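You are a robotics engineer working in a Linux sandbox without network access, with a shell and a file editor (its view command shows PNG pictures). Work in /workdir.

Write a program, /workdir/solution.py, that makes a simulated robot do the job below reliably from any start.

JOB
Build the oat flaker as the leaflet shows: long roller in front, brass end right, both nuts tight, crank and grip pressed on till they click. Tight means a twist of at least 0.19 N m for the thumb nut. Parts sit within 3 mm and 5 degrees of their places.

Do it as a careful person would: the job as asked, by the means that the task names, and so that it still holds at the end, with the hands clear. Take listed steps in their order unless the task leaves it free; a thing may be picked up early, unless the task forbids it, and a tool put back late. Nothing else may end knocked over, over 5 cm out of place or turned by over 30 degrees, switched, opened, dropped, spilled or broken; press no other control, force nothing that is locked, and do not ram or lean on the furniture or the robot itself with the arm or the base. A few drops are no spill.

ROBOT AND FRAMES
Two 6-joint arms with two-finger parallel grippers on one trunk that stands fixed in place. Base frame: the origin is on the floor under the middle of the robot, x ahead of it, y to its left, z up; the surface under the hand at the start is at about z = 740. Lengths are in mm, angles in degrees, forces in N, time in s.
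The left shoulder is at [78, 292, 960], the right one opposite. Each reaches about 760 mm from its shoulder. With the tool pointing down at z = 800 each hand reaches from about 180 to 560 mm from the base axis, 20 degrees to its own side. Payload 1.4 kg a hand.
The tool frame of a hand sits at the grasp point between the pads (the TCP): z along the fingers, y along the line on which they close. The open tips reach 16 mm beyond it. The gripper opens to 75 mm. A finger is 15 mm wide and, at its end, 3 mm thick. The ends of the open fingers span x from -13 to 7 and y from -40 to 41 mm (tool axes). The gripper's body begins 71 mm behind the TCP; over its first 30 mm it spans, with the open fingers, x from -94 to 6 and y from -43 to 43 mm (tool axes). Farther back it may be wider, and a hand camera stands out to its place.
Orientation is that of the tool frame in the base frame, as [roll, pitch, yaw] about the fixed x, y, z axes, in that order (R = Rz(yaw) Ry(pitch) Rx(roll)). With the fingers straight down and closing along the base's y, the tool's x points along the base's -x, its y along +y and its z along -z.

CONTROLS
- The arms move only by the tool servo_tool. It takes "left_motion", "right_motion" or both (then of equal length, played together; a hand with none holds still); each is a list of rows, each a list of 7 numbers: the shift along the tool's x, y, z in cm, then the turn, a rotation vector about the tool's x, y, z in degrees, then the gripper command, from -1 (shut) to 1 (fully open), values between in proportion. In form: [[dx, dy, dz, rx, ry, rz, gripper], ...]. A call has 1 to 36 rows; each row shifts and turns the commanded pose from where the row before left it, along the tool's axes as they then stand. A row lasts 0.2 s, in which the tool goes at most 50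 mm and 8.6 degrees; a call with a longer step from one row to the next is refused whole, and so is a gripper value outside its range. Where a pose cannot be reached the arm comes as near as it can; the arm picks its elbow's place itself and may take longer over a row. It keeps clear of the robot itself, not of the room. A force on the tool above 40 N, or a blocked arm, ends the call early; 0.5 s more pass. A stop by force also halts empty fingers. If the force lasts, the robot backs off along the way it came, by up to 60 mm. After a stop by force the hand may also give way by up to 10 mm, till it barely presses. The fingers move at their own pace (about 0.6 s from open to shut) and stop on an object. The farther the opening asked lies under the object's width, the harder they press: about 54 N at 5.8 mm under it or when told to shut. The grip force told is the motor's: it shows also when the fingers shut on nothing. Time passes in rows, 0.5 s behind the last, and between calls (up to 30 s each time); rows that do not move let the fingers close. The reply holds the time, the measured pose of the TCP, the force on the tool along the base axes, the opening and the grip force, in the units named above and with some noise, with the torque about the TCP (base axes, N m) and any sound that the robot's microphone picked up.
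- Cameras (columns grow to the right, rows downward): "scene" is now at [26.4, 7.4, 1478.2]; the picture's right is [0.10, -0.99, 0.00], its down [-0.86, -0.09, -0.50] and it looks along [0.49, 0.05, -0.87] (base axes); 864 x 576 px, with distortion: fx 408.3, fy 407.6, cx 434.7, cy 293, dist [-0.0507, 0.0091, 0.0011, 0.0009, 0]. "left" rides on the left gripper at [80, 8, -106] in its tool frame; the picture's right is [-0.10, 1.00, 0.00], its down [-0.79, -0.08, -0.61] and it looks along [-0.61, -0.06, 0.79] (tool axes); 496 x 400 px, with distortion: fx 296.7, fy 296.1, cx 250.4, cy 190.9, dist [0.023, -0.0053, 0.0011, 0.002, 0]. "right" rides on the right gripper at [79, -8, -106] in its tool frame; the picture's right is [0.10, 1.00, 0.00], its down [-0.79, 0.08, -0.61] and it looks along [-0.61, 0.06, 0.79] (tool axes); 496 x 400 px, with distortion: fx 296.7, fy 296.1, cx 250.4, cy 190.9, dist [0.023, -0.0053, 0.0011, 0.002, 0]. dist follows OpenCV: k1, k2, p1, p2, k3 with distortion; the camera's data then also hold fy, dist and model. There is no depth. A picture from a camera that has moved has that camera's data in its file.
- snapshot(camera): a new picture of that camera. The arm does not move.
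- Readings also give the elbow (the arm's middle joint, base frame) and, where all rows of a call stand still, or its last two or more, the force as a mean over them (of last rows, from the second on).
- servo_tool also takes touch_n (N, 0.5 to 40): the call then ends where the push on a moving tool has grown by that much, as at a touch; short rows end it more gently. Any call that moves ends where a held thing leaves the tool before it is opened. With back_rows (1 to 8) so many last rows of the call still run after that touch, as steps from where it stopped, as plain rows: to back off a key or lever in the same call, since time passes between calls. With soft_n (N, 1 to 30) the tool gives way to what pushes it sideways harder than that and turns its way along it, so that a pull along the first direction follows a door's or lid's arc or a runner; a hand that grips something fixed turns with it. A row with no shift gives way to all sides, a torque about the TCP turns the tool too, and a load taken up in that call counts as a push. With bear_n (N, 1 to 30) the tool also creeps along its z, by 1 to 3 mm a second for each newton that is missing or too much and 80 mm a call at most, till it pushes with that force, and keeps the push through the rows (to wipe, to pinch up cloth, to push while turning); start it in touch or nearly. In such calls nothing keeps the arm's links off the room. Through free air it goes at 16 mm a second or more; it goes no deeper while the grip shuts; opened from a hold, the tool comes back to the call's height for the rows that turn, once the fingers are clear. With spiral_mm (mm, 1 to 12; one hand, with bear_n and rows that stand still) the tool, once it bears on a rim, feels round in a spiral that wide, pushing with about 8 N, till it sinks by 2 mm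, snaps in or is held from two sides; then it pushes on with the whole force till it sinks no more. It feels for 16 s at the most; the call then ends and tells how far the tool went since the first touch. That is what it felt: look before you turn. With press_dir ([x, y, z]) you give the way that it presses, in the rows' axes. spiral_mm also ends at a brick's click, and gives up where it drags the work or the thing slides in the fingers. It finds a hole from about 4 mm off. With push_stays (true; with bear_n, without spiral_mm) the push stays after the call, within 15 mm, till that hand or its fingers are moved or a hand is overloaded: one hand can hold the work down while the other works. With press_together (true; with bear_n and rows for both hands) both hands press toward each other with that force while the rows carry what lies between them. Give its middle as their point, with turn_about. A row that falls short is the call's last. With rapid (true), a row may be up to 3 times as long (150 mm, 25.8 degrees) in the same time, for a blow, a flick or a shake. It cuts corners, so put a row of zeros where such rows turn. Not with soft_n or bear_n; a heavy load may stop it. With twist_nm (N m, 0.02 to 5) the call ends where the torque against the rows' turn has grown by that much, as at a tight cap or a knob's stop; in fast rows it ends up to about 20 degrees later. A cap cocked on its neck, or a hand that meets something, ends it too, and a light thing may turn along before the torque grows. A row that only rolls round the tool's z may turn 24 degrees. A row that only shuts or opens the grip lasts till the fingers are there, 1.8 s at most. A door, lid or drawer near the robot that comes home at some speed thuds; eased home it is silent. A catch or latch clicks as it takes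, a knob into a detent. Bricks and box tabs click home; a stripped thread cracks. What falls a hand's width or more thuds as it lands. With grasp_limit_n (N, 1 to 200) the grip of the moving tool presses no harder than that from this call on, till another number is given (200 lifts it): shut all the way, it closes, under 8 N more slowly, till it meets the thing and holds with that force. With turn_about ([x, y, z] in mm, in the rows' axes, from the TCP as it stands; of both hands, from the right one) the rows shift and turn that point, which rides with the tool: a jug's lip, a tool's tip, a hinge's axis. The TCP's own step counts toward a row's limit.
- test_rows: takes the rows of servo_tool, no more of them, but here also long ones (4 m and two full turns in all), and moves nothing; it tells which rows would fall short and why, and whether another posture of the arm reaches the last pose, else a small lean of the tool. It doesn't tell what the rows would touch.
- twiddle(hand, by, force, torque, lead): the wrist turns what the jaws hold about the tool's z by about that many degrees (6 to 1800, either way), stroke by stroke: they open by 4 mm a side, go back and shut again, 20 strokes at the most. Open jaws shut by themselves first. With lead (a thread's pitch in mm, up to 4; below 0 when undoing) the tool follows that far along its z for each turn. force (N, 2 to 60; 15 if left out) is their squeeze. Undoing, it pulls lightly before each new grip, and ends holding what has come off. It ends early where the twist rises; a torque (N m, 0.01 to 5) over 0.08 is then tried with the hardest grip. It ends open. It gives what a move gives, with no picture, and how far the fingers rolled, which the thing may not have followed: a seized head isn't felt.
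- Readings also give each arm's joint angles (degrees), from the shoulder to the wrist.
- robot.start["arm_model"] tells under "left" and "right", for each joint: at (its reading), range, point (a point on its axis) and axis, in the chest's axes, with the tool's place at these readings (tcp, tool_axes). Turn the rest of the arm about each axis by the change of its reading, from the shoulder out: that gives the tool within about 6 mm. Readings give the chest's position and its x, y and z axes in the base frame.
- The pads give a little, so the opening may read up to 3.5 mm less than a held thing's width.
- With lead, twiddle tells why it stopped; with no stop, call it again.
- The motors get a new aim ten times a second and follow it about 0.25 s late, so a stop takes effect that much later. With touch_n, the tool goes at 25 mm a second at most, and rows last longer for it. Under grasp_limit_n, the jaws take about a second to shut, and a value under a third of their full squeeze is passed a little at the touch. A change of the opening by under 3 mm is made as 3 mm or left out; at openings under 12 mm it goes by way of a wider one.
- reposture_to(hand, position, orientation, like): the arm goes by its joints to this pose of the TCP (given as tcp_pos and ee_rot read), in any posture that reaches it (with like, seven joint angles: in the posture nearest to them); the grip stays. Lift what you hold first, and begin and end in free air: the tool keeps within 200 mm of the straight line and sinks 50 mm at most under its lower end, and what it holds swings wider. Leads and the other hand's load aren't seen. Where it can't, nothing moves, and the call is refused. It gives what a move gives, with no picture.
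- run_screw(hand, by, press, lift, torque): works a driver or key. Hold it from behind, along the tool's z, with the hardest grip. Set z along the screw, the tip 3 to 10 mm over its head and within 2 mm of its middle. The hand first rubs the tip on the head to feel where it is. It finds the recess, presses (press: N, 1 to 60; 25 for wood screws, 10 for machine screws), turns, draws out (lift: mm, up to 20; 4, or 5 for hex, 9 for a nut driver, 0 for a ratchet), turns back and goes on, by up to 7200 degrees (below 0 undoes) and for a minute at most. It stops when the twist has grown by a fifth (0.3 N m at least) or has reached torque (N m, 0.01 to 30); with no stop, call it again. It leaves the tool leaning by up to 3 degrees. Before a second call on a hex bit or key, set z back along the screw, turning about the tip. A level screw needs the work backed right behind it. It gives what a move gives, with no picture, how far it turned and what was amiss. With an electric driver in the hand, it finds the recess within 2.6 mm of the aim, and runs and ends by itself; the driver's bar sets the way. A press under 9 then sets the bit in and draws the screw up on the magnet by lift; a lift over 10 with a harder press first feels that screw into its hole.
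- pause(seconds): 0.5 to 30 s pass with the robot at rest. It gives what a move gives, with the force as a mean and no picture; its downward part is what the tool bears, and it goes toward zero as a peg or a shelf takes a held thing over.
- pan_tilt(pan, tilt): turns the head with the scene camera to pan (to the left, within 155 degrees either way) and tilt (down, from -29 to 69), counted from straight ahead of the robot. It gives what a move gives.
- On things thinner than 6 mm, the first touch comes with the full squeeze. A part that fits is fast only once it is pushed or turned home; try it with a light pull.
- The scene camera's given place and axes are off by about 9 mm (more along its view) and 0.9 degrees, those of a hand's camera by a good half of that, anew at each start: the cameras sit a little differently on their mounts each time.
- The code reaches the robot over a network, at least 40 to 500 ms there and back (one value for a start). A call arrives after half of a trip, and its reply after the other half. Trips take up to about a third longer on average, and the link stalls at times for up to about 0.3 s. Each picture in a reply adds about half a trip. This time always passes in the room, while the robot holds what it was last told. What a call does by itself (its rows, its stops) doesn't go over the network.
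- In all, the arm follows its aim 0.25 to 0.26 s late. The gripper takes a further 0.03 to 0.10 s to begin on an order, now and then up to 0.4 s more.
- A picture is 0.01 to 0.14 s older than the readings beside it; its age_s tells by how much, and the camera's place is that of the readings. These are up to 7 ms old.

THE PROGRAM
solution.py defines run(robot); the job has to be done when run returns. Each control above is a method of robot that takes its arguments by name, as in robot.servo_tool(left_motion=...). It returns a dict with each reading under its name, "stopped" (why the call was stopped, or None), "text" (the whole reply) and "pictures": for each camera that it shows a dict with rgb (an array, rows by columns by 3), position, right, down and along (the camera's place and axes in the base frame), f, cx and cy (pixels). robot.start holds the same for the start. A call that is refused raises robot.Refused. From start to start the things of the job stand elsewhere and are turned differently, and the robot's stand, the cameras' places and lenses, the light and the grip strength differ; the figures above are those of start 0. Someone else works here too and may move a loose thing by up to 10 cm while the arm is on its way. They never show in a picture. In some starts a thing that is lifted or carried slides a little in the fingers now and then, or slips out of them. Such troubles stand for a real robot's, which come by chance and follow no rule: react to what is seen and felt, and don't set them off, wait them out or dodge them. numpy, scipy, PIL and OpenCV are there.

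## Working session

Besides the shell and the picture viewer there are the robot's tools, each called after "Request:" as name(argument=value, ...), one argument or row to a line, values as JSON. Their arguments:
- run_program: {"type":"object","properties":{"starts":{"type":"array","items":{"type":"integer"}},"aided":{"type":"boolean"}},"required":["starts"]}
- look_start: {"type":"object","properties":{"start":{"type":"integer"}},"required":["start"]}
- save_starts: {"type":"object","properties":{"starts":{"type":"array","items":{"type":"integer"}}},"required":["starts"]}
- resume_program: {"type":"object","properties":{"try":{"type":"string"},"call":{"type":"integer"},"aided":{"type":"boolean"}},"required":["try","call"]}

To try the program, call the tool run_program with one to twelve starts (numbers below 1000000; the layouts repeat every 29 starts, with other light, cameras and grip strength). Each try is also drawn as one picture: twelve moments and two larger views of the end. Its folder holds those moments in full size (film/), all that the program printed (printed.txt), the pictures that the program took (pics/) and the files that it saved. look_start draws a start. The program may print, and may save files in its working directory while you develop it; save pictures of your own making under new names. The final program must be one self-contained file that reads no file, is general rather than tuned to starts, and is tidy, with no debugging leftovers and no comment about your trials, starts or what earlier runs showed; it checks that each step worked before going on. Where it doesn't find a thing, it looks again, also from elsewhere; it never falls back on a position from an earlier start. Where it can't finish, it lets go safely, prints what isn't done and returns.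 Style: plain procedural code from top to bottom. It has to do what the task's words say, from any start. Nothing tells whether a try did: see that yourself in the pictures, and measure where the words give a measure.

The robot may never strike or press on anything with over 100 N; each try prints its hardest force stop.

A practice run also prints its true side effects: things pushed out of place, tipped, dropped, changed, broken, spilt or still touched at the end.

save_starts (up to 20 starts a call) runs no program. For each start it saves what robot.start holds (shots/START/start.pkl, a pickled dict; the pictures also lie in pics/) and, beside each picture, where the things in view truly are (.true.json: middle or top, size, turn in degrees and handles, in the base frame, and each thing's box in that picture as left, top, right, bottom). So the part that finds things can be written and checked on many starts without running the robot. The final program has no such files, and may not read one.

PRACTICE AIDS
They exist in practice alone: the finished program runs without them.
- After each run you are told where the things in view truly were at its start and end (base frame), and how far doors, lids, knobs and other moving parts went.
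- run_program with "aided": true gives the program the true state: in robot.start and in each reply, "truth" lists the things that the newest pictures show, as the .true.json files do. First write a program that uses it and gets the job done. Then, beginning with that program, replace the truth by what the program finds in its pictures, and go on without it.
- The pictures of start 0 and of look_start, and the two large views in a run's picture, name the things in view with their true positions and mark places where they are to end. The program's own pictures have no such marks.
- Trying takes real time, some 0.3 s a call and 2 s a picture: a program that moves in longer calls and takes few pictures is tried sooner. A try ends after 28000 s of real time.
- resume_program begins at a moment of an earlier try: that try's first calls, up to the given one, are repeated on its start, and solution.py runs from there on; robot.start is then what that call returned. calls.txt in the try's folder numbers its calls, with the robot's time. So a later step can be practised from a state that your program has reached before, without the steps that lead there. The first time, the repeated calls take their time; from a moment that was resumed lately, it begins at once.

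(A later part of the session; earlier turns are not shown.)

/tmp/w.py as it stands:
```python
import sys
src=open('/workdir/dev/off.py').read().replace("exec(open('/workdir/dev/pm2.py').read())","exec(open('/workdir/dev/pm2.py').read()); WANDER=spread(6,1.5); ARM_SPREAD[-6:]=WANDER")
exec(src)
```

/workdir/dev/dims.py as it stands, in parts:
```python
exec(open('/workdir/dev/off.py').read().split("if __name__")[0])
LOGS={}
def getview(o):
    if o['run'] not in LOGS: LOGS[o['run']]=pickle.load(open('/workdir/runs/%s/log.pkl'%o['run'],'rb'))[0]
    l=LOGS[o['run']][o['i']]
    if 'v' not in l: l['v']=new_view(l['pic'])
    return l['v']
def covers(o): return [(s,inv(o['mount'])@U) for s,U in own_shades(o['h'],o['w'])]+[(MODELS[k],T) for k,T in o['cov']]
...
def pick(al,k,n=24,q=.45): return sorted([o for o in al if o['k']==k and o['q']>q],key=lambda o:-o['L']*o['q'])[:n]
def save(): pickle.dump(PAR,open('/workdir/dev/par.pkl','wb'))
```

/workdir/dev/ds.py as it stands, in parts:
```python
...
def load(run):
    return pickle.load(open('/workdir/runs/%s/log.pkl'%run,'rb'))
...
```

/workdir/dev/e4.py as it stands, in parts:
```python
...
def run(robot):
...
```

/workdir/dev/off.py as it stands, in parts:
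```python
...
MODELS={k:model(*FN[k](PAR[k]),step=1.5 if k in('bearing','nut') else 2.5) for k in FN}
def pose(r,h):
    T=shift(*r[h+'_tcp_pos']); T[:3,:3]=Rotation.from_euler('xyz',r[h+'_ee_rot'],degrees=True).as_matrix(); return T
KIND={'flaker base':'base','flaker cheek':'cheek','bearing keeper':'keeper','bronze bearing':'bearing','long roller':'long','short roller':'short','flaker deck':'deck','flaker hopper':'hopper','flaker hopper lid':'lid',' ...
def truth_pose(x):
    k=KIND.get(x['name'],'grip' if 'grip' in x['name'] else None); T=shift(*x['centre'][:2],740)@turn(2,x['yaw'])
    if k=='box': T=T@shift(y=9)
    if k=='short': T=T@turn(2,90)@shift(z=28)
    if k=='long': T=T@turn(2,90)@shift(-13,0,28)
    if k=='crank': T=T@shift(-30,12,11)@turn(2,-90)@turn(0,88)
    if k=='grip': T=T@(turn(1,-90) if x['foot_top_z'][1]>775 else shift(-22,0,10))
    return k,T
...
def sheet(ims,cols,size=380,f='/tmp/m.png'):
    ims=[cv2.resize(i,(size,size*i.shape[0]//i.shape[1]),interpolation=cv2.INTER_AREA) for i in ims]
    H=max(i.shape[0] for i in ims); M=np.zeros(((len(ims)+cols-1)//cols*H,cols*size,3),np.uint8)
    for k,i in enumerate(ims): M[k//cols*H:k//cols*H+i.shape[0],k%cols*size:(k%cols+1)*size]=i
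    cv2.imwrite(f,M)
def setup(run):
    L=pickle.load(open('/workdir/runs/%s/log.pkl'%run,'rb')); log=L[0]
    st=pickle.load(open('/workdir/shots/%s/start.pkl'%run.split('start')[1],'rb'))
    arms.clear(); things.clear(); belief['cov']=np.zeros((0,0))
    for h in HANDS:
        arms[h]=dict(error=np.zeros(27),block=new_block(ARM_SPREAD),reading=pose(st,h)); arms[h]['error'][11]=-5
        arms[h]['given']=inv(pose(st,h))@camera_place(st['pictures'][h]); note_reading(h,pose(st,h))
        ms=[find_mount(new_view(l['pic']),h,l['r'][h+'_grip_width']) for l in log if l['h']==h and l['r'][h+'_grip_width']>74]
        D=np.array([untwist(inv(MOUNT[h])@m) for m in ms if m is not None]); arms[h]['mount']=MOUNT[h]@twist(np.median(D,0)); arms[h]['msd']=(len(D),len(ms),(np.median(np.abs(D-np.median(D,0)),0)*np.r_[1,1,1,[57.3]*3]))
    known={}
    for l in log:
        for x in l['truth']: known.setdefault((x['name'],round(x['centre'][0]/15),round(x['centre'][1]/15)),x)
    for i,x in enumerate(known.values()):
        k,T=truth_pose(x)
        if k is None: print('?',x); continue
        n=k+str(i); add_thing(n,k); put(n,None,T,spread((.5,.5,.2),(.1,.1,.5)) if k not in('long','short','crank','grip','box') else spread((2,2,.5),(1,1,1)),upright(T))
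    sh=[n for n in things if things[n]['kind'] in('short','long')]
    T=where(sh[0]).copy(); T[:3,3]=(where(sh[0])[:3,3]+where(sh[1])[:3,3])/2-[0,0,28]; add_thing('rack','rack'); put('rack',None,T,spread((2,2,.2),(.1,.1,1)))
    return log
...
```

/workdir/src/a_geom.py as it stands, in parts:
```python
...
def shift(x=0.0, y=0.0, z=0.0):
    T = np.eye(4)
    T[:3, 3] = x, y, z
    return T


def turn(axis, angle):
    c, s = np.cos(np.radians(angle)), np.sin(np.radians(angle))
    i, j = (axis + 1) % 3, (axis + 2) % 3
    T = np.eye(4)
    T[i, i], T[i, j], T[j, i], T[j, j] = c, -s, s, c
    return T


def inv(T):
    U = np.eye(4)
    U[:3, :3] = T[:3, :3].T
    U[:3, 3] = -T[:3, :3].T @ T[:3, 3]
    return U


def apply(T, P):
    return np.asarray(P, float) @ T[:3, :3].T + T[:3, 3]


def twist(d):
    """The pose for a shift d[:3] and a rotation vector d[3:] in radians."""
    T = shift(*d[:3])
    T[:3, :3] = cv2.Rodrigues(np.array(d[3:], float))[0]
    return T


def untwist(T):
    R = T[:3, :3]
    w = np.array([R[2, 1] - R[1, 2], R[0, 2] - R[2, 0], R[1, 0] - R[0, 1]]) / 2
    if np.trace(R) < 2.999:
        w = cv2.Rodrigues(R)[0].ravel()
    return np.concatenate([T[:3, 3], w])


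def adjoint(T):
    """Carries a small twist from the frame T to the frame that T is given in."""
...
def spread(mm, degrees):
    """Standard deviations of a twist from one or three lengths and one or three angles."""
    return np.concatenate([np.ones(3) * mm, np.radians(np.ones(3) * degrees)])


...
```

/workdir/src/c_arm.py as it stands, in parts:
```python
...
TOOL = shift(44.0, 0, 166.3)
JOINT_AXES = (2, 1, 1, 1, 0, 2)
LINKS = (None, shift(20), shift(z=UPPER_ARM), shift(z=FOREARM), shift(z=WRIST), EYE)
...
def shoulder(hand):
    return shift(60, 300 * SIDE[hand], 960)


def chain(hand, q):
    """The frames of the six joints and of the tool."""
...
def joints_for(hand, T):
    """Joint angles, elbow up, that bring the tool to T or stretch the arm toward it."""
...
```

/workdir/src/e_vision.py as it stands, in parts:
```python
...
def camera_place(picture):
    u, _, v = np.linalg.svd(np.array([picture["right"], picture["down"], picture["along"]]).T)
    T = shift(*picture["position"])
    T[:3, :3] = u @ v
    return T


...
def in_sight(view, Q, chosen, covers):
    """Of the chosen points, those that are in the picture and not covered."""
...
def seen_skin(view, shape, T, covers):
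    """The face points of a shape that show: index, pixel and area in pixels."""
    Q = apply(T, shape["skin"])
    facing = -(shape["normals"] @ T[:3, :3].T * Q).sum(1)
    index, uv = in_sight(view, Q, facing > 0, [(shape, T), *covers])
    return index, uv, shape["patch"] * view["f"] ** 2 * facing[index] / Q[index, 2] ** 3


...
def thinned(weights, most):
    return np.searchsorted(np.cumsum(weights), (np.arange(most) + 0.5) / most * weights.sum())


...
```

View /tmp/m.png

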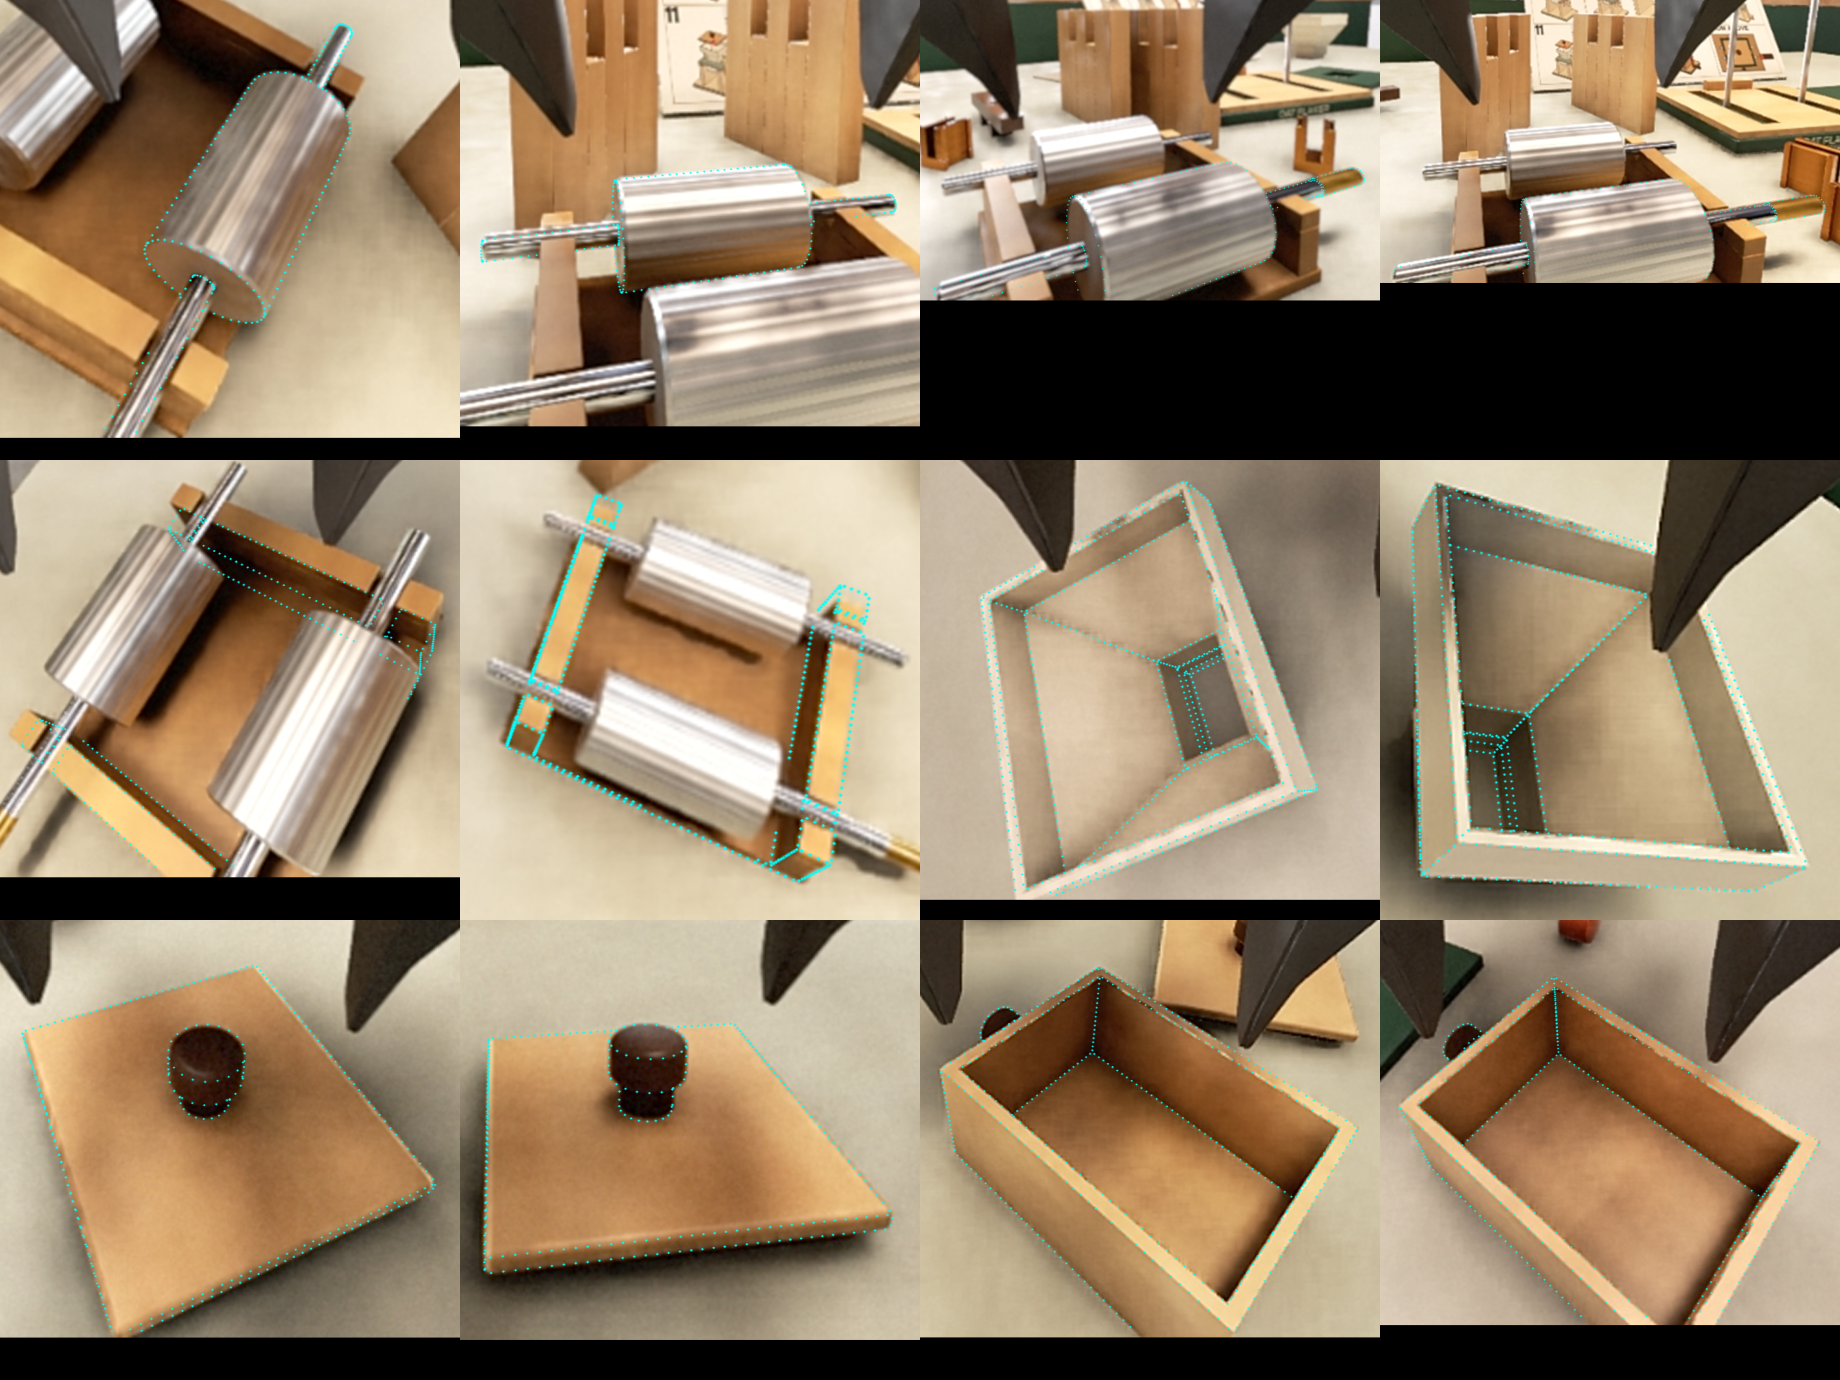

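```bash
cd /workdir && python - <<'E'
import pickle
P=pickle.load(open('dev/par.pkl','rb'))
for k in ('short','long'): P[k].update(L=30.8,r=3.85,e=72)
P['long'].update(b=72,rb=3.9)
P['rack']=dict(X=52,Y=49.5,z=4,a=42,b=52,f=24,H=30,c=36,w=4.6)
P['lid'].update(px=44.3,py=39.3,z0=7.5,z1=13.2)
P['cheek'].update(X=8.9,f=75,c=18.6,w=8.4)
P['bearing'].update(X=12.6,Y=11.05,k=9.5,f=7.7)
pickle.dump(P,open('dev/par.pkl','wb'))
s=open('dev/off.py').read()
s=s.replace("    known={}\n","    known={}\n    for x in (L[1] if run[:3]=='008' else []): known.setdefault((x['name'],round(x['centre'][0]/15),round(x['centre'][1]/15)),x)\n")
s=s.replace("T=T@shift(-30,12,11)@turn(2,-90)@turn(0,88)","T=T@shift(-30,12,11)@turn(2,-90)@turn(0,88) if not FLIP else T@shift(30,-12,11)@turn(2,90)@turn(0,88)").replace("def truth_pose","FLIP=False\ndef truth_pose")
open('dev/off.py','w').write(s)
E
export OMP_NUM_THREADS=1 OPENBLAS_NUM_THREADS=1; (python /tmp/w.py 006_start1 006_start11 006_start24 > /tmp/o1.txt 2>&1 &); python /tmp/w.py 008_start0 008_start2 008_start9 | grep start; grep start /tmp/o1.txt
cat > /tmp/g.py <<'E'
exec(open('/workdir/dev/dims.py').read())
al=pickle.load(open('/tmp/off_008.pkl','rb'))+pickle.load(open('/tmp/off_006.pkl','rb'))
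S={}; refs={}
for o in al:
    if o['q']<.6: continue
    v=getview(o); key=(o['run'],o['i']); lg=np.log(cv2.GaussianBlur(v['rgb'],(0,0),.7).astype(np.float32)+10)
    if key not in refs:
        g=np.array(np.meshgrid(np.arange(240,700,12),np.arange(-500,600,12),[740])).reshape(3,-1).T
        i,uv=in_sight(v,apply(inv(o['C']),g),np.ones(len(g),bool),covers(o)+[(MODELS[o['k']],o['T'])])
        c=lg[np.round(uv[:,1]).astype(int),np.round(uv[:,0]).astype(int)]
        refs[key]=np.median(c,0) if len(c)>60 else None
        if refs[key] is not None: S.setdefault('table',[]).append((c-refs[key])[::max(1,len(c)//100)]); S.setdefault(('ref',o['run'],o['h']),[]).append(refs[key][None])
    if refs[key] is None: continue
    m=MODELS[o['k']]; i,uv,a=seen_skin(v,m,o['T'],covers(o))
    if a.sum()<200: continue
    j=thinned(a,80); c=lg[np.round(uv[j,1]).astype(int),np.round(uv[j,0]).astype(int)]-refs[key]
    for p in set(m['paint'][i[j]]): S.setdefault(COLOURS[p]+':'+o['k'],[]).append(c[m['paint'][i[j]]==p])
ims=[]
for k in sorted(S,key=str):
    c=np.vstack(S[k]); f=np.c_[c[:,0]-c[:,1],c[:,2]-c[:,1],c[:,1]]
    print(k,len(c),'med',np.median(f,0),'p10',np.percentile(f,10,0),'p90',np.percentile(f,90,0))
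    if type(k)==str and len(c)>250:
        im=np.zeros((300,600,3),np.uint8)
        for x,cc in zip(f,c):
            col=tuple(int(u) for u in np.clip(np.exp(cc[::-1])*210+30,0,255))
            cv2.circle(im,(int(100+x[0]*130),int(70-x[1]*130)),1,col,-1); cv2.circle(im,(int(390+(x[0]-x[1])*90),int(50-x[2]*80)),1,col,-1)
        cv2.drawMarker(im,(100,70),(255,0,255),0,8); cv2.drawMarker(im,(390,50),(255,0,255),0,8); cv2.putText(im,k,(3,290),0,.6,(255,255,255)); ims.append(im)
sheet(ims,3,560); pickle.dump(S,open('/tmp/colours.pkl','wb'))
E
python /tmp/g.py
```

```text
008_start0 28s base 0.71/20 cheek 0.76/30 bearing 0.67/49 keeper 0.82/24 short 0.57/18 long 0.55/16 rack 0.55/17 deck 0.88/18 nut 0.73/12 hopper 0.65/19 lid 0.69/15 box 0.77/22 strain [1.66 7.57]
008_start2 31s base 0.69/20 cheek 0.67/33 bearing 0.55/47 keeper 0.67/26 short 0.44/21 long 0.50/19 rack 0.57/20 deck 0.89/21 nut 0.70/17 crank 0.56/17 hopper 0.66/10 lid 0.62/13 box 0.79/19 strain [2.17 8.36]
008_start9 30s base 0.71/24 cheek 0.71/36 bearing 0.65/50 keeper 0.73/17 short 0.48/19 long 0.51/17 rack 0.60/19 deck 0.87/18 nut 0.72/16 hopper 0.57/13 lid 0.59/12 box 0.76/16 strain [1.61 7.58]
006_start1 17s base 0.65/28 cheek 0.70/15 bearing 0.59/41 short 0.59/7 long 0.66/5 rack 0.77/3 deck 0.82/9 nut 0.76/10 box 0.72/6 strain [0.55 2.27]
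006_start11 17s base 0.71/28 cheek 0.74/12 bearing 0.60/24 keeper 0.76/10 short 0.62/7 long 0.68/6 rack 0.60/7 deck 0.92/11 nut 0.75/11 lid 0.60/1 box 0.66/1 strain [0.58 2.81]
006_start24 17s base 0.74/28 cheek 0.78/16 bearing 0.72/48 short 0.60/5 long 0.64/4 rack 0.59/5 deck 0.95/8 nut 0.83/18 lid 0.66/1 box 0.81/7 strain [0.66 2.62]
('ref', '006_start1', 'left') 17 med [ 0.01 -0.08  5.39] p10 [ 0.   -0.09  5.34] p90 [ 0.02 -0.05  5.46]
('ref', '006_start1', 'right') 13 med [ 0.02 -0.07  5.36] p10 [ 0.02 -0.08  5.27] p90 [ 0.03 -0.07  5.41]
('ref', '006_start11', 'left') 17 med [ 0.05 -0.12  5.32] p10 [ 0.02 -0.13  5.28] p90 [ 0.05 -0.07  5.39]
('ref', '006_start11', 'right') 15 med [ 0.07 -0.12  5.33] p10 [ 0.07 -0.13  5.25] p90 [ 0.08 -0.11  5.41]
('ref', '006_start24', 'left') 17 med [ 0.08 -0.15  5.31] p10 [ 0.07 -0.15  5.28] p90 [ 0.09 -0.12  5.35]
('ref', '006_start24', 'right') 15 med [ 0.06 -0.13  5.32] p10 [ 0.05 -0.14  5.29] p90 [ 0.06 -0.13  5.37]
('ref', '008_start0', 'left') 31 med [ 0.08 -0.17  5.31] p10 [ 0.06 -0.21  5.2 ] p90 [ 0.1  -0.14  5.38]
('ref', '008_start0', 'right') 21 med [ 0.06 -0.19  5.27] p10 [ 0.05 -0.21  5.19] p90 [ 0.08 -0.15  5.38]
('ref', '008_start2', 'left') 22 med [ 0.05 -0.1   5.31] p10 [ 0.03 -0.12  5.15] p90 [ 0.07 -0.06  5.39]
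('ref', '008_start2', 'right') 31 med [ 0.09 -0.14  5.2 ] p10 [ 0.09 -0.16  5.02] p90 [ 0.11 -0.12  5.29]
('ref', '008_start9', 'left') 30 med [ 0.04 -0.13  5.24] p10 [ 0.03 -0.15  5.14] p90 [ 0.06 -0.11  5.33]
('ref', '008_start9', 'right') 18 med [ 0.05 -0.15  5.27] p10 [ 0.05 -0.17  5.21] p90 [ 0.07 -0.14  5.34]
brass:long 430 med [ 0.28 -0.65 -0.67] p10 [ 0.11 -0.99 -1.16] p90 [ 0.39 -0.27 -0.24]
brass:nut 5600 med [ 0.31 -0.7  -0.74] p10 [ 0.06 -1.03 -1.26] p90 [ 0.43 -0.16  0.03]
bronze:bearing 12720 med [ 0.53 -0.56 -1.09] p10 [ 0.17 -0.97 -2.01] p90 [ 0.79 -0.13 -0.4 ]
brown:box 316 med [ 0.42 -0.23 -1.54] p10 [ 0.2  -0.34 -2.08] p90 [ 0.51 -0.1  -0.83]
brown:keeper 5040 med [ 0.32 -0.19 -1.11] p10 [ 0.08 -0.34 -1.83] p90 [ 0.45  0.01 -0.49]
brown:lid 107 med [ 0.48 -0.22 -1.75] p10 [ 0.23 -0.51 -2.57] p90 [ 0.67 -0.04 -0.45]
cream:hopper 2080 med [ 0.07 -0.11 -0.43] p10 [ 0.03 -0.18 -0.93] p90 [ 0.12 -0.03 -0.03]
green:base 2264 med [-0.12 -0.22 -1.37] p10 [-0.34 -0.34 -1.9 ] p90 [ 0.08 -0.12 -0.86]
green:deck 6800 med [-0.34 -0.18 -0.97] p10 [-0.44 -0.24 -1.75] p90 [-0.08 -0.08 -0.59]
red:crank 286 med [ 0.78 -0.34 -0.89] p10 [ 0.37 -0.51 -1.72] p90 [ 1.01 -0.1  -0.33]
steel:base 545 med [ 0.13 -0.18 -0.49] p10 [-0.1  -0.32 -1.51] p90 [ 0.25  0.01 -0.15]
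steel:crank 34 med [ 0.07  0.03 -0.54] p10 [-0.04 -0.05 -1.  ] p90 [0.37 0.11 0.16]
steel:long 2050 med [ 0.02  0.04 -0.31] p10 [-0.04 -0.24 -0.91] p90 [0.26 0.12 0.15]
steel:short 1840 med [ 0.02  0.04 -0.27] p10 [-0.04 -0.29 -0.98] p90 [0.3  0.13 0.16]
table 27870 med [-0.  0.  0.] p10 [-0.02 -0.06 -0.51] p90 [0.05 0.04 0.09]
wood:base 7271 med [ 0.15 -0.27 -0.06] p10 [ 0.1  -0.37 -0.8 ] p90 [ 0.26 -0.2   0.08]
wood:box 4724 med [ 0.34 -0.39 -0.83] p10 [ 0.19 -0.6  -1.49] p90 [ 0.56 -0.23 -0.22]
wood:cheek 8880 med [ 0.32 -0.37 -0.63] p10 [ 0.12 -0.48 -1.09] p90 [ 0.4  -0.17 -0.07]
wood:lid 1973 med [ 0.22 -0.29 -0.21] p10 [ 0.12 -0.38 -0.94] p90 [ 0.37 -0.19  0.04]
wood:rack 2240 med [ 0.37 -0.47 -0.95] p10 [ 0.17 -0.69 -1.84] p90 [ 0.51 -0.19 -0.16]
```

View /tmp/m.png

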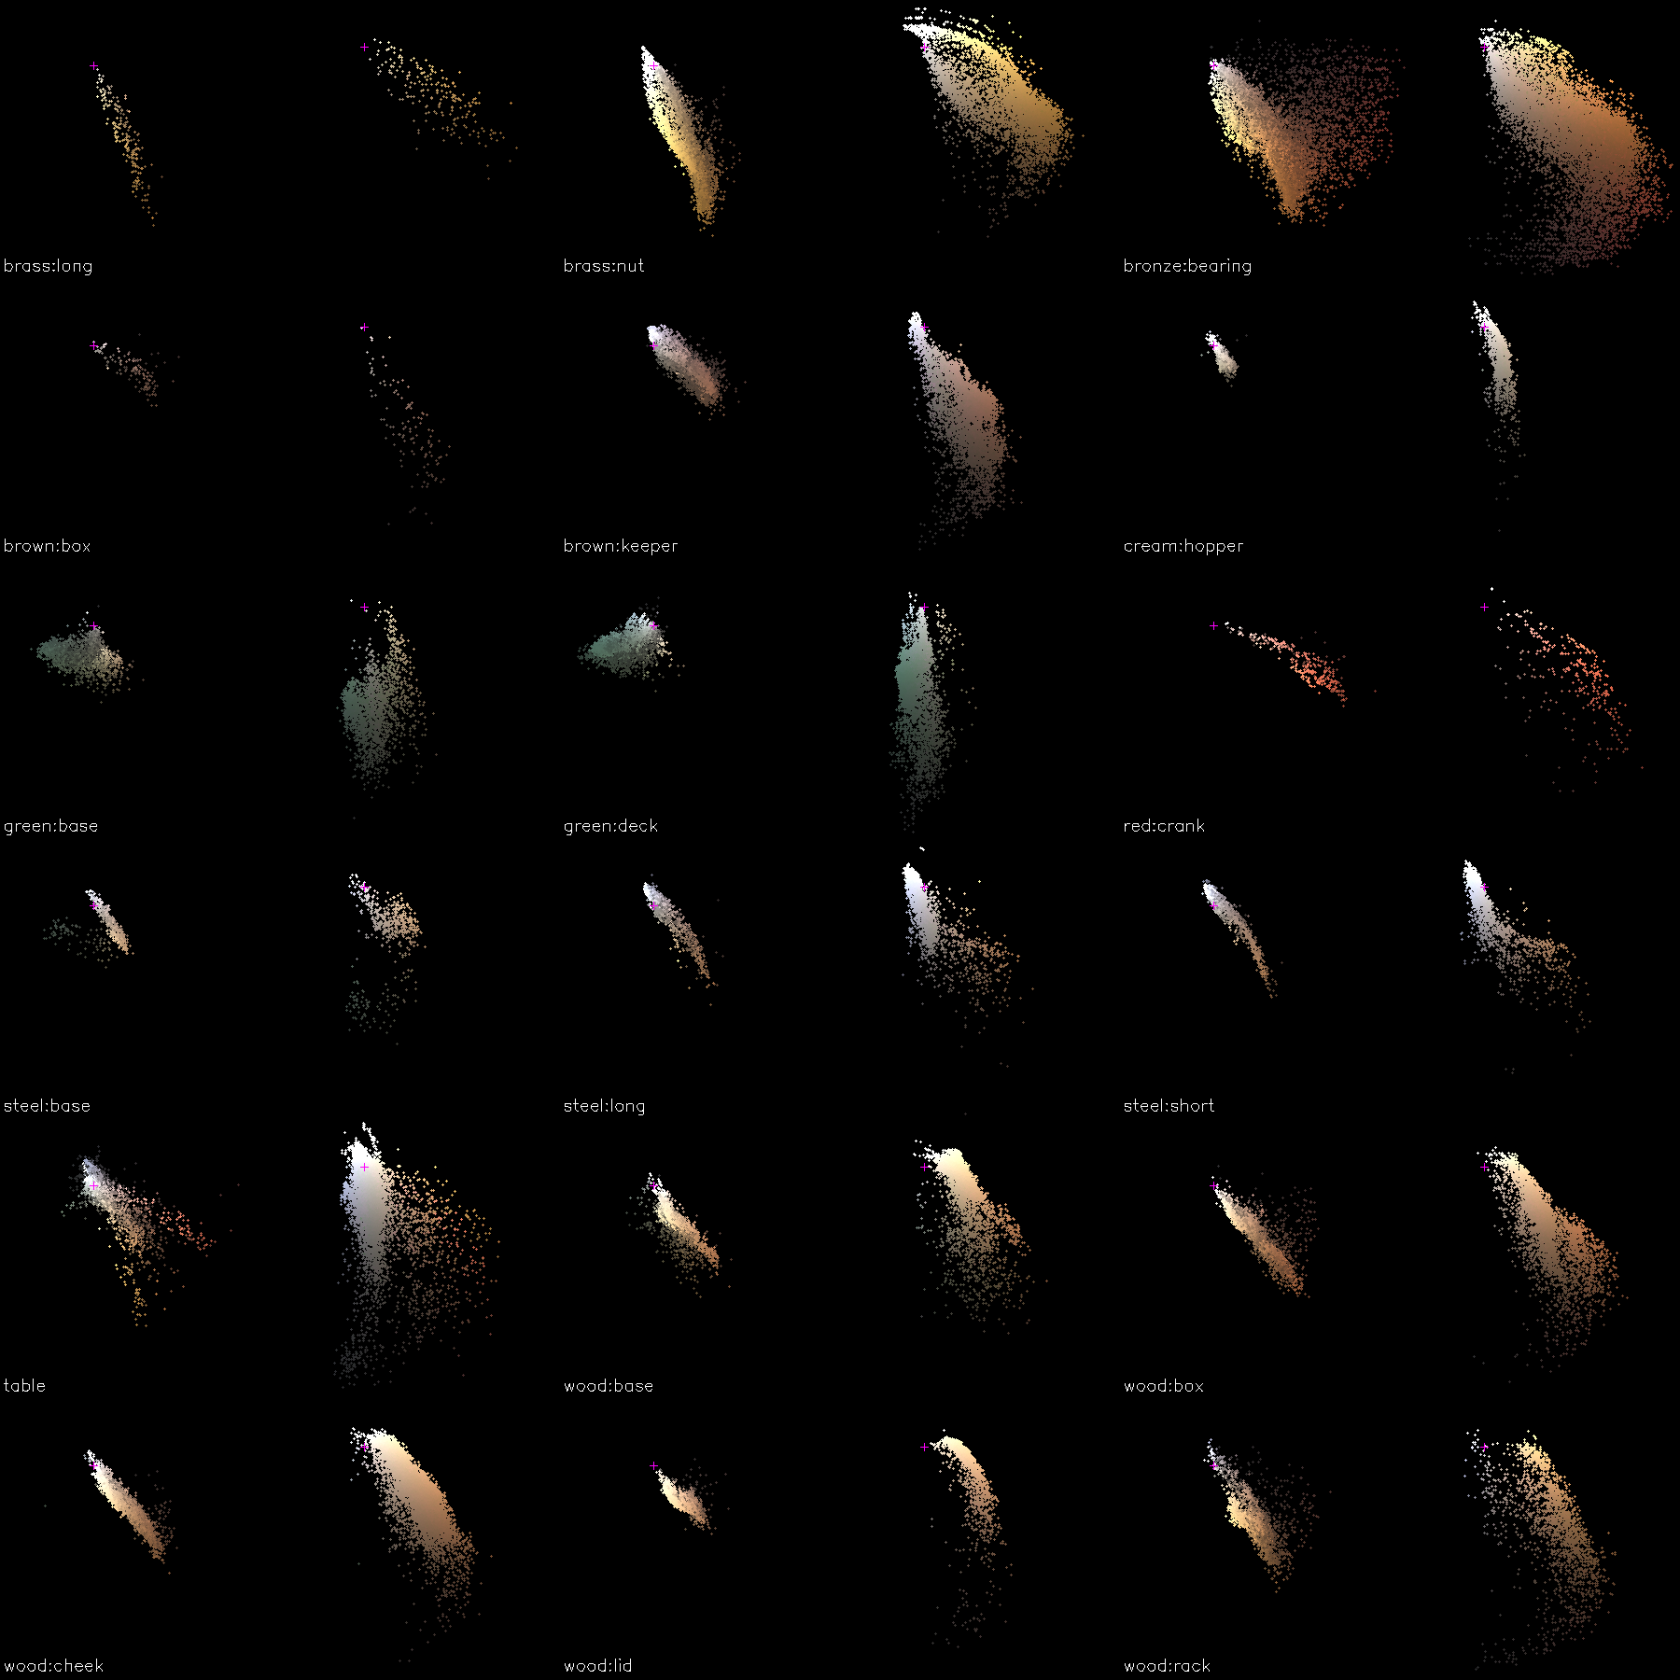

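```bash
cd /workdir && cat > dev/kin2.py <<'E'
exec(open('/workdir/dev/dims.py').read())
from scipy.optimize import least_squares
al=pickle.load(open('/tmp/off_008.pkl','rb'))+pickle.load(open('/tmp/off_006.pkl','rb'))
D={}
for o in al: D.setdefault((o['run'],o['h']),{}).setdefault(o['i'],[]).append(o)
def torque(h,q):
    F=chain(h,q); P=[f[:3,3] for f in F]
    cm=[(1,(P[1]+P[2])/2,1.2),(2,(P[2]+P[3])/2,.9),(3,apply(F[3],[-40,0,50]),.4),(4,P[5],.4),(5,apply(F[6],[-35,0,-95.]),.7)]
    return np.array([sum(np.cross(c-P[j],[0,0,-9.81*m/1000])@F[j][:3,JOINT_AXES[j]] for k,c,m in cm if k>=j) for j in range(6)])
sets=[]
for (run,h),V in D.items():
    log=pickle.load(open('/workdir/runs/%s/log.pkl'%run,'rb'))[0]; st=pickle.load(open('/workdir/shots/%s/start.pkl'%run.split('start')[1],'rb'))
    given=inv(pose(st,h))@camera_place(st['pictures'][h]); rows=[]
    for i,O in V.items():
        good=[o for o in O if o['q']>.6]
        if sum(o['L'] for o in good)<900 or len(good)<2: continue
        R=camera_place(log[i]['pic'])@inv(given); q=joints_for(h,R); T=O[0]['C']@inv(O[0]['mount']); F=chain(h,q)
        J=np.array([adjoint(inv(R)@f)[:,3+a] for f,a in zip(F,JOINT_AXES)]).T
        prev=[l for l in log[:i] if l['h']==h]; dq=q-joints_for(h,camera_place(prev[-1]['pic'])@inv(given)) if prev else q*0
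        rows.append(dict(e=untwist(inv(R)@T),J=J,tau=torque(h,q),q=q,foot=adjoint(inv(R)@shoulder(h)),dq=dq,R=R,T=T))
    sets.append((run,h,rows))
pickle.dump(sets,open('/tmp/kin.pkl','wb'))
E
python dev/kin2.py; cat > /tmp/g.py <<'E'
import pickle
for f in ('a_geom','c_arm'): exec(open('/workdir/src/%s.py'%f).read())
np.set_printoptions(precision=2,suppress=True,linewidth=200,formatter={'float':lambda x:'%5.2f'%x})
sets=pickle.load(open('/tmp/kin.pkl','rb')); d=np.pi/180; W=1/spread(.6,.12)
def cols(r,parts):
    C=dict(off=r['J']*1.5*d,sag=r['J']*r['tau']*.6*d,tool=np.diag(spread(4,1)),foot=r['foot']*spread(3,.5),sign=r['J']*np.tanh(r['tau']/.03)*.7*d,
      dirn=r['J']*np.tanh(r['dq']/2)*.3*d,gain=r['J']*(r['q']-[0,30,70,50,0,0])/60*.5*d,sin=np.hstack([r['J']*np.sin(r['q']*d)*.5*d,r['J']*np.cos(r['q']*d)*.5*d]))
    return np.hstack([C[p] for p in parts])
for parts in ['off sag','off sag tool foot','off sag sign','off sag sign tool','off sag sign tool foot','off sag sign tool foot dirn','off sag sign tool foot gain','off sag sign tool foot sin']:
    parts=parts.split(); R=[]; ev=0; X=[]
    for run,h,rows in sets:
        A=np.array([cols(r,parts)*W[:,None] for r in rows]); b=np.array([r['e']*W for r in rows]); w=np.ones(len(rows))
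        for it in range(6):
            Af=(A*w[:,None,None]).reshape(-1,A.shape[2]); H=Af.T@Af+np.eye(A.shape[2]); x=np.linalg.solve(H,Af.T@(b*w[:,None]).ravel()); r=b-A@x; w=1/np.sqrt(1+(r**2).mean(1)/3)
        ev+=(18*np.log(1+(r**2).mean(1)/3)).sum()+x@x+np.linalg.slogdet(H)[1]; R.append(r/W); X.append(x)
    R1=np.vstack(R[:6])*np.r_[1,1,1,[57.3]*3]; R2=np.vstack(R[6:])*np.r_[1,1,1,[57.3]*3]
    print(' '.join(parts),'ev %.0f'%ev,np.median(np.abs(R1),0),np.median(np.abs(R2),0),len(R1),len(R2))
    if parts=='off sag sign tool foot'.split():
        for x in X: print('   off',x[:6]*1.5,'sag',x[7:12]*.6,'sign',x[13:18]*.7,'tool',x[18:24]*[4,4,4,1,1,1],'foot',x[24:]*[3,3,3,.5,.5,.5])
print(np.percentile(np.vstack([[r['tau'] for r in s[2]] for s in sets]),[5,50,95],axis=0))
E
python /tmp/g.py
```

```text
off sag ev 4444 [ 1.23  0.95  0.99  0.21  0.23  0.16] [ 0.66  0.78  0.51  0.09  0.15  0.09] 120 76
off sag tool foot ev 3290 [ 0.63  0.48  0.54  0.13  0.11  0.09] [ 0.45  0.34  0.29  0.06  0.08  0.07] 120 76
off sag sign ev 4516 [ 1.25  0.89  0.99  0.22  0.22  0.16] [ 0.68  0.77  0.50  0.07  0.15  0.09] 120 76
off sag sign tool ev 4470 [ 1.09  0.96  0.91  0.17  0.22  0.16] [ 0.60  0.61  0.47  0.07  0.11  0.08] 120 76
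off sag sign tool foot ev 3375 [ 0.60  0.46  0.53  0.12  0.11  0.09] [ 0.42  0.35  0.30  0.06  0.07  0.07] 120 76
   off [-0.05  0.30  0.56 -2.61 -0.13 -0.70] sag [ 0.03  0.02  0.13  0.49 -0.01] sign [ 0.07  0.12  0.11  0.10  0.09] tool [ 1.30  0.21 -0.47  0.08  0.29 -0.32] foot [-6.55  0.87  3.51 -0.06 -1.07 -0.01]
   off [-0.47  1.18  0.20  0.55 -1.81 -0.94] sag [ 0.03 -0.02  0.29  0.47 -0.01] sign [ 0.26  0.04  0.17  0.05 -0.07] tool [ 0.16 -0.23 -0.24  0.01  0.16 -0.41] foot [ 4.16 -1.46  3.01 -0.04 -1.42 -0.05]
   off [ 0.33  0.01  0.19  0.24  0.13 -1.72] sag [ 0.07 -0.02  0.58 -0.04  0.01] sign [ 0.00  0.04  0.12  0.17 -0.02] tool [ 0.52 -1.00  0.33  0.10  0.01 -0.72] foot [ 1.62 -0.20  0.61  0.21 -1.04  0.04]
   off [ 0.14  0.44  0.34  2.67  1.36  0.79] sag [ 0.04  0.01  0.36  0.42 -0.00] sign [ 0.10  0.07  0.08  0.04 -0.00] tool [ 0.22  0.94 -0.60 -0.10 -0.10  0.31] foot [13.12  0.87  0.23 -0.09 -1.00  0.02]
   off [ 0.11  0.18  0.66 -1.20  0.31 -0.10] sag [ 0.04 -0.04  0.26 -0.24 -0.01] sign [ 0.04  0.14 -0.09  0.14  0.04] tool [-0.14 -0.25 -0.67  0.08 -0.08 -0.03] foot [-3.25  0.95  2.63  0.14 -0.99  0.01]
   off [ 0.27 -1.29  0.60 -3.92  1.05  1.90] sag [ 0.06  0.13  0.05 -0.11  0.00] sign [-0.28  0.13  0.12 -0.03  0.14] tool [ 0.15  0.71 -1.98  0.04  0.15  0.81] foot [-10.22 -0.72  1.80 -0.40 -0.03  0.03]
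   off [-0.12 -0.24 -0.06 -1.21 -0.15  1.16] sag [ 0.05  0.05  0.32  0.04  0.00] sign [-0.05 -0.01 -0.26  0.11 -0.01] tool [-0.99  1.01  0.51  0.14 -0.04  0.47] foot [-5.80 -1.51  1.72  0.33 -0.61 -0.01]
   off [-0.28 -0.68  0.13  0.11 -0.37  0.86] sag [ 0.03  0.06  0.08  0.14  0.00] sign [-0.15  0.03  0.02  0.20 -0.11] tool [-0.71 -0.94 -0.32 -0.18 -0.11  0.43] foot [ 0.11  1.40  2.00 -0.48 -0.02 -0.03]
   off [-0.19  0.14  0.24 -0.69 -0.98  0.52] sag [ 0.02 -0.07  0.41 -0.03  0.01] sign [ 0.03  0.05 -0.15  0.10  0.06] tool [-0.73 -0.08  0.78  0.09 -0.10  0.23] foot [-4.41 -1.47  0.93  0.32 -0.70 -0.02]
   off [ 0.70 -0.51 -0.39 -0.65  2.27 -1.04] sag [ 0.04  0.20  0.21  0.02  0.00] sign [-0.11 -0.09 -0.14 -0.02 -0.02] tool [-1.35  0.86 -0.52 -0.14  0.17 -0.50] foot [ 0.42  0.49  0.19 -0.43 -0.49  0.08]
   off [ 0.32  0.36  0.06  0.73  0.43  0.57] sag [-0.00  0.01  0.42  0.13  0.01] sign [ 0.08  0.01  0.16  0.09  0.04] tool [-1.17  1.19  2.33 -0.03  0.02  0.19] foot [ 3.01 -1.43  2.95  0.15 -0.44  0.04]
   off [-0.02 -1.04  0.20 -0.83 -0.38 -1.50] sag [ 0.07  0.12 -0.18  0.22 -0.00] sign [-0.23  0.04 -0.18  0.12  0.08] tool [-0.87 -0.05 -0.73 -0.21 -0.04 -0.66] foot [-2.06  1.58 -1.06 -0.31 -0.40 -0.00]
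off sag sign tool foot dirn ev 3462 [ 0.45  0.35  0.39  0.10  0.11  0.07] [ 0.36  0.30  0.24  0.05  0.06  0.04] 120 76
off sag sign tool foot gain ev 3425 [ 0.54  0.47  0.45  0.11  0.11  0.09] [ 0.41  0.32  0.29  0.06  0.07  0.06] 120 76
off sag sign tool foot sin ev 3449 [ 0.54  0.52  0.42  0.10  0.11  0.08] [ 0.42  0.35  0.28  0.05  0.08  0.05] 120 76
[[ 0.00  5.27  3.65 -0.14 -0.22 -0.02]
 [ 0.00  8.51  5.05  0.44 -0.00 -0.00]
 [ 0.00 11.56  5.47  0.96  0.23  0.02]]
```

```bash
cd /workdir && cat > /tmp/g.py <<'E'
import pickle
for f in ('a_geom','c_arm'): exec(open('/workdir/src/%s.py'%f).read())
np.set_printoptions(precision=2,suppress=True,linewidth=220,formatter={'float':lambda x:'%5.2f'%x})
sets=pickle.load(open('/tmp/kin.pkl','rb')); d=np.pi/180; U=np.r_[1,1,1,d,d,d]
# params: 7 link twists (before each joint + tool), sag6, dirn6, sign6, gain6
names=['L%d%s'%(i,a) for i in range(7) for a in 'x y z rx ry rz'.split()]+['%s%d'%(n,j) for n in('sag','dir','sgn','gain') for j in range(6)]
def model_(h,r,x):
    feats=np.array([r['tau']/[1,8,5,.5,.2,.1],np.tanh(r['dq']/1),np.tanh(r['tau']/.03),(r['q']-[0,30,70,50,0,0])/60])
    dq=(feats*x[42:].reshape(4,6)).sum(0); T=shoulder(h); A=[];F=[]
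    for i in range(6):
        T=(T if LINKS[i] is None else T@LINKS[i])@twist(x[6*i:6*i+6]*U); A.append(T); T=T@turn(JOINT_AXES[i],r['q'][i]+dq[i]); F.append(T)
    T=T@TOOL@twist(x[36:42]*U); A.append(T); B=inv(T)
    J=np.array([adjoint(B@f)[:,3+a] for f,a in zip(F,JOINT_AXES)]).T*d
    return untwist(B@r['T']),np.hstack([adjoint(B@a)*U for a in A]+[J*f for f in feats])
sd=np.r_[np.tile([2,2,2,.5,.5,.5],7),[.4]*24]; mu=np.zeros(66); X=[np.zeros(66) for s in sets]; noise=spread(.6,.12)
for it in range(120):
    C=[];RR=[]
    for k,(run,h,rows) in enumerate(sets):
        if it%20==0 or it<3: sets[k]=(run,h,rows); lin=[model_(h,r,X[k]) for r in rows]; rows[0]['lin']=(np.array([l[1] for l in lin]),np.array([l[0]+l[1]@X[k] for l in lin]))
        A,b=rows[0]['lin']; A=A/noise[:,None]; b=b/noise; r=b-A@X[k]; w=1/np.sqrt(1+(r**2).mean(1)/3)*1.15 if it else np.ones(len(b))
        Af=(A*w[:,None,None]).reshape(-1,66); H=np.linalg.inv(Af.T@Af+np.diag(1/sd**2)); X[k]=H@(Af.T@(b*w[:,None]).ravel()+mu/sd**2); C.append(np.diag(H)); RR.append((b-A@X[k])*noise)
    X_=np.array(X); g=1-np.mean(C,0)/sd**2
    mu=X_.mean(0)*.98; sd=np.sqrt(np.maximum(((X_-mu)**2).mean(0)/np.maximum(g,1e-3),1e-5))*.5+sd*.5
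for i,n in enumerate(names):
    if sd[i]>.04 or abs(mu[i])>.06: print('%s %.2f+-%.2f'%(n,mu[i],sd[i]),end=' | ')
print(); print(np.median(np.abs(np.vstack(RR[:6])),0)/U,np.median(np.abs(np.vstack(RR[6:])),0)/U)
big=np.flatnonzero(sd>np.r_[np.tile([.8]*3+[.2]*3,7),[.2]*24]); print([names[i] for i in big])
for s,x in zip(sets,X): print(s[0],s[1][0],x[big])
E
python /tmp/g.py
```

```text
L0x -1.19+-6.45 | L0y -0.15+-0.93 | L0z 0.65+-0.17 | L0rx 0.03+-0.10 | L0ry -1.00+-0.16 | L0rz 0.05+-0.23 | L1y -0.07+-0.16 | L1z 0.66+-0.17 | L1rx -0.07+-0.02 | L1ry 0.60+-0.18 | L1rz 0.03+-0.23 | L2x -0.46+-0.84 | L2y -0.07+-0.17 | L2z 0.70+-0.68 | L2rx 0.02+-0.07 | L2rz 0.01+-0.08 | L3x 0.16+-0.07 | L3y -0.07+-0.16 | L3z 0.08+-0.04 | L3ry -0.40+-1.57 | L4x 0.42+-0.09 | L4y -0.07+-0.16 | L4z -0.70+-0.32 | L4rx -0.12+-0.13 | L4ry -0.29+-0.07 | L5x 0.40+-0.09 | L5y -0.06+-0.06 | L5z -0.10+-0.40 | L5rx 0.21+-1.02 | L5rz -0.01+-1.60 | L6x -0.27+-0.70 | L6y 0.09+-0.46 | L6z -0.08+-0.36 | L6rx 0.01+-0.07 | L6ry 0.04+-0.11 | L6rz -0.01+-0.11 | sag1 0.06+-0.03 | sag3 0.10+-0.05 | sag4 0.14+-0.05 | dir0 -0.08+-0.01 | sgn1 0.38+-0.15 | sgn3 0.11+-0.02 | gain1 0.09+-0.04 | gain4 -0.15+-0.11 | 
[ 0.47  0.33  0.39  0.11  0.11  0.09] [ 0.37  0.27  0.26  0.05  0.10  0.04]
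['L0x', 'L0y', 'L0rz', 'L1rz', 'L2x', 'L3ry', 'L5rx', 'L5rz']
008_start0 l [-7.21  0.58  0.01 -0.06 -1.14 -2.05  0.05 -1.00]
008_start0 r [ 4.21 -1.25 -0.22 -0.23  0.59  1.05 -1.70 -1.36]
008_start2 l [ 1.24  0.15  0.18  0.13  0.44  0.39  0.21 -2.46]
008_start2 r [12.93  0.70  0.11  0.10 -0.09  2.93  1.35  1.23]
008_start9 l [-4.17  1.04  0.12  0.07 -0.72 -0.87  0.41 -0.16]
008_start9 r [-13.01 -0.76  0.15  0.15 -0.80 -3.30  1.18  2.67]
006_start1 l [-5.98 -0.78 -0.08 -0.10 -0.17 -1.44 -0.11  1.65]
006_start1 r [ 1.05 -0.34 -0.06 -0.09 -0.76  0.16 -0.27  1.50]
006_start11 l [-4.19 -1.00 -0.12 -0.12  0.03 -0.97 -0.91  0.74]
006_start11 r [-0.65  0.56  0.39  0.40 -1.19 -0.70  2.26 -1.50]
006_start24 l [ 4.67 -1.06  0.14  0.12 -0.46  1.02  0.52  0.75]
006_start24 r [-3.43  0.33  0.02  0.00 -1.40 -1.17 -0.36 -2.12]
```

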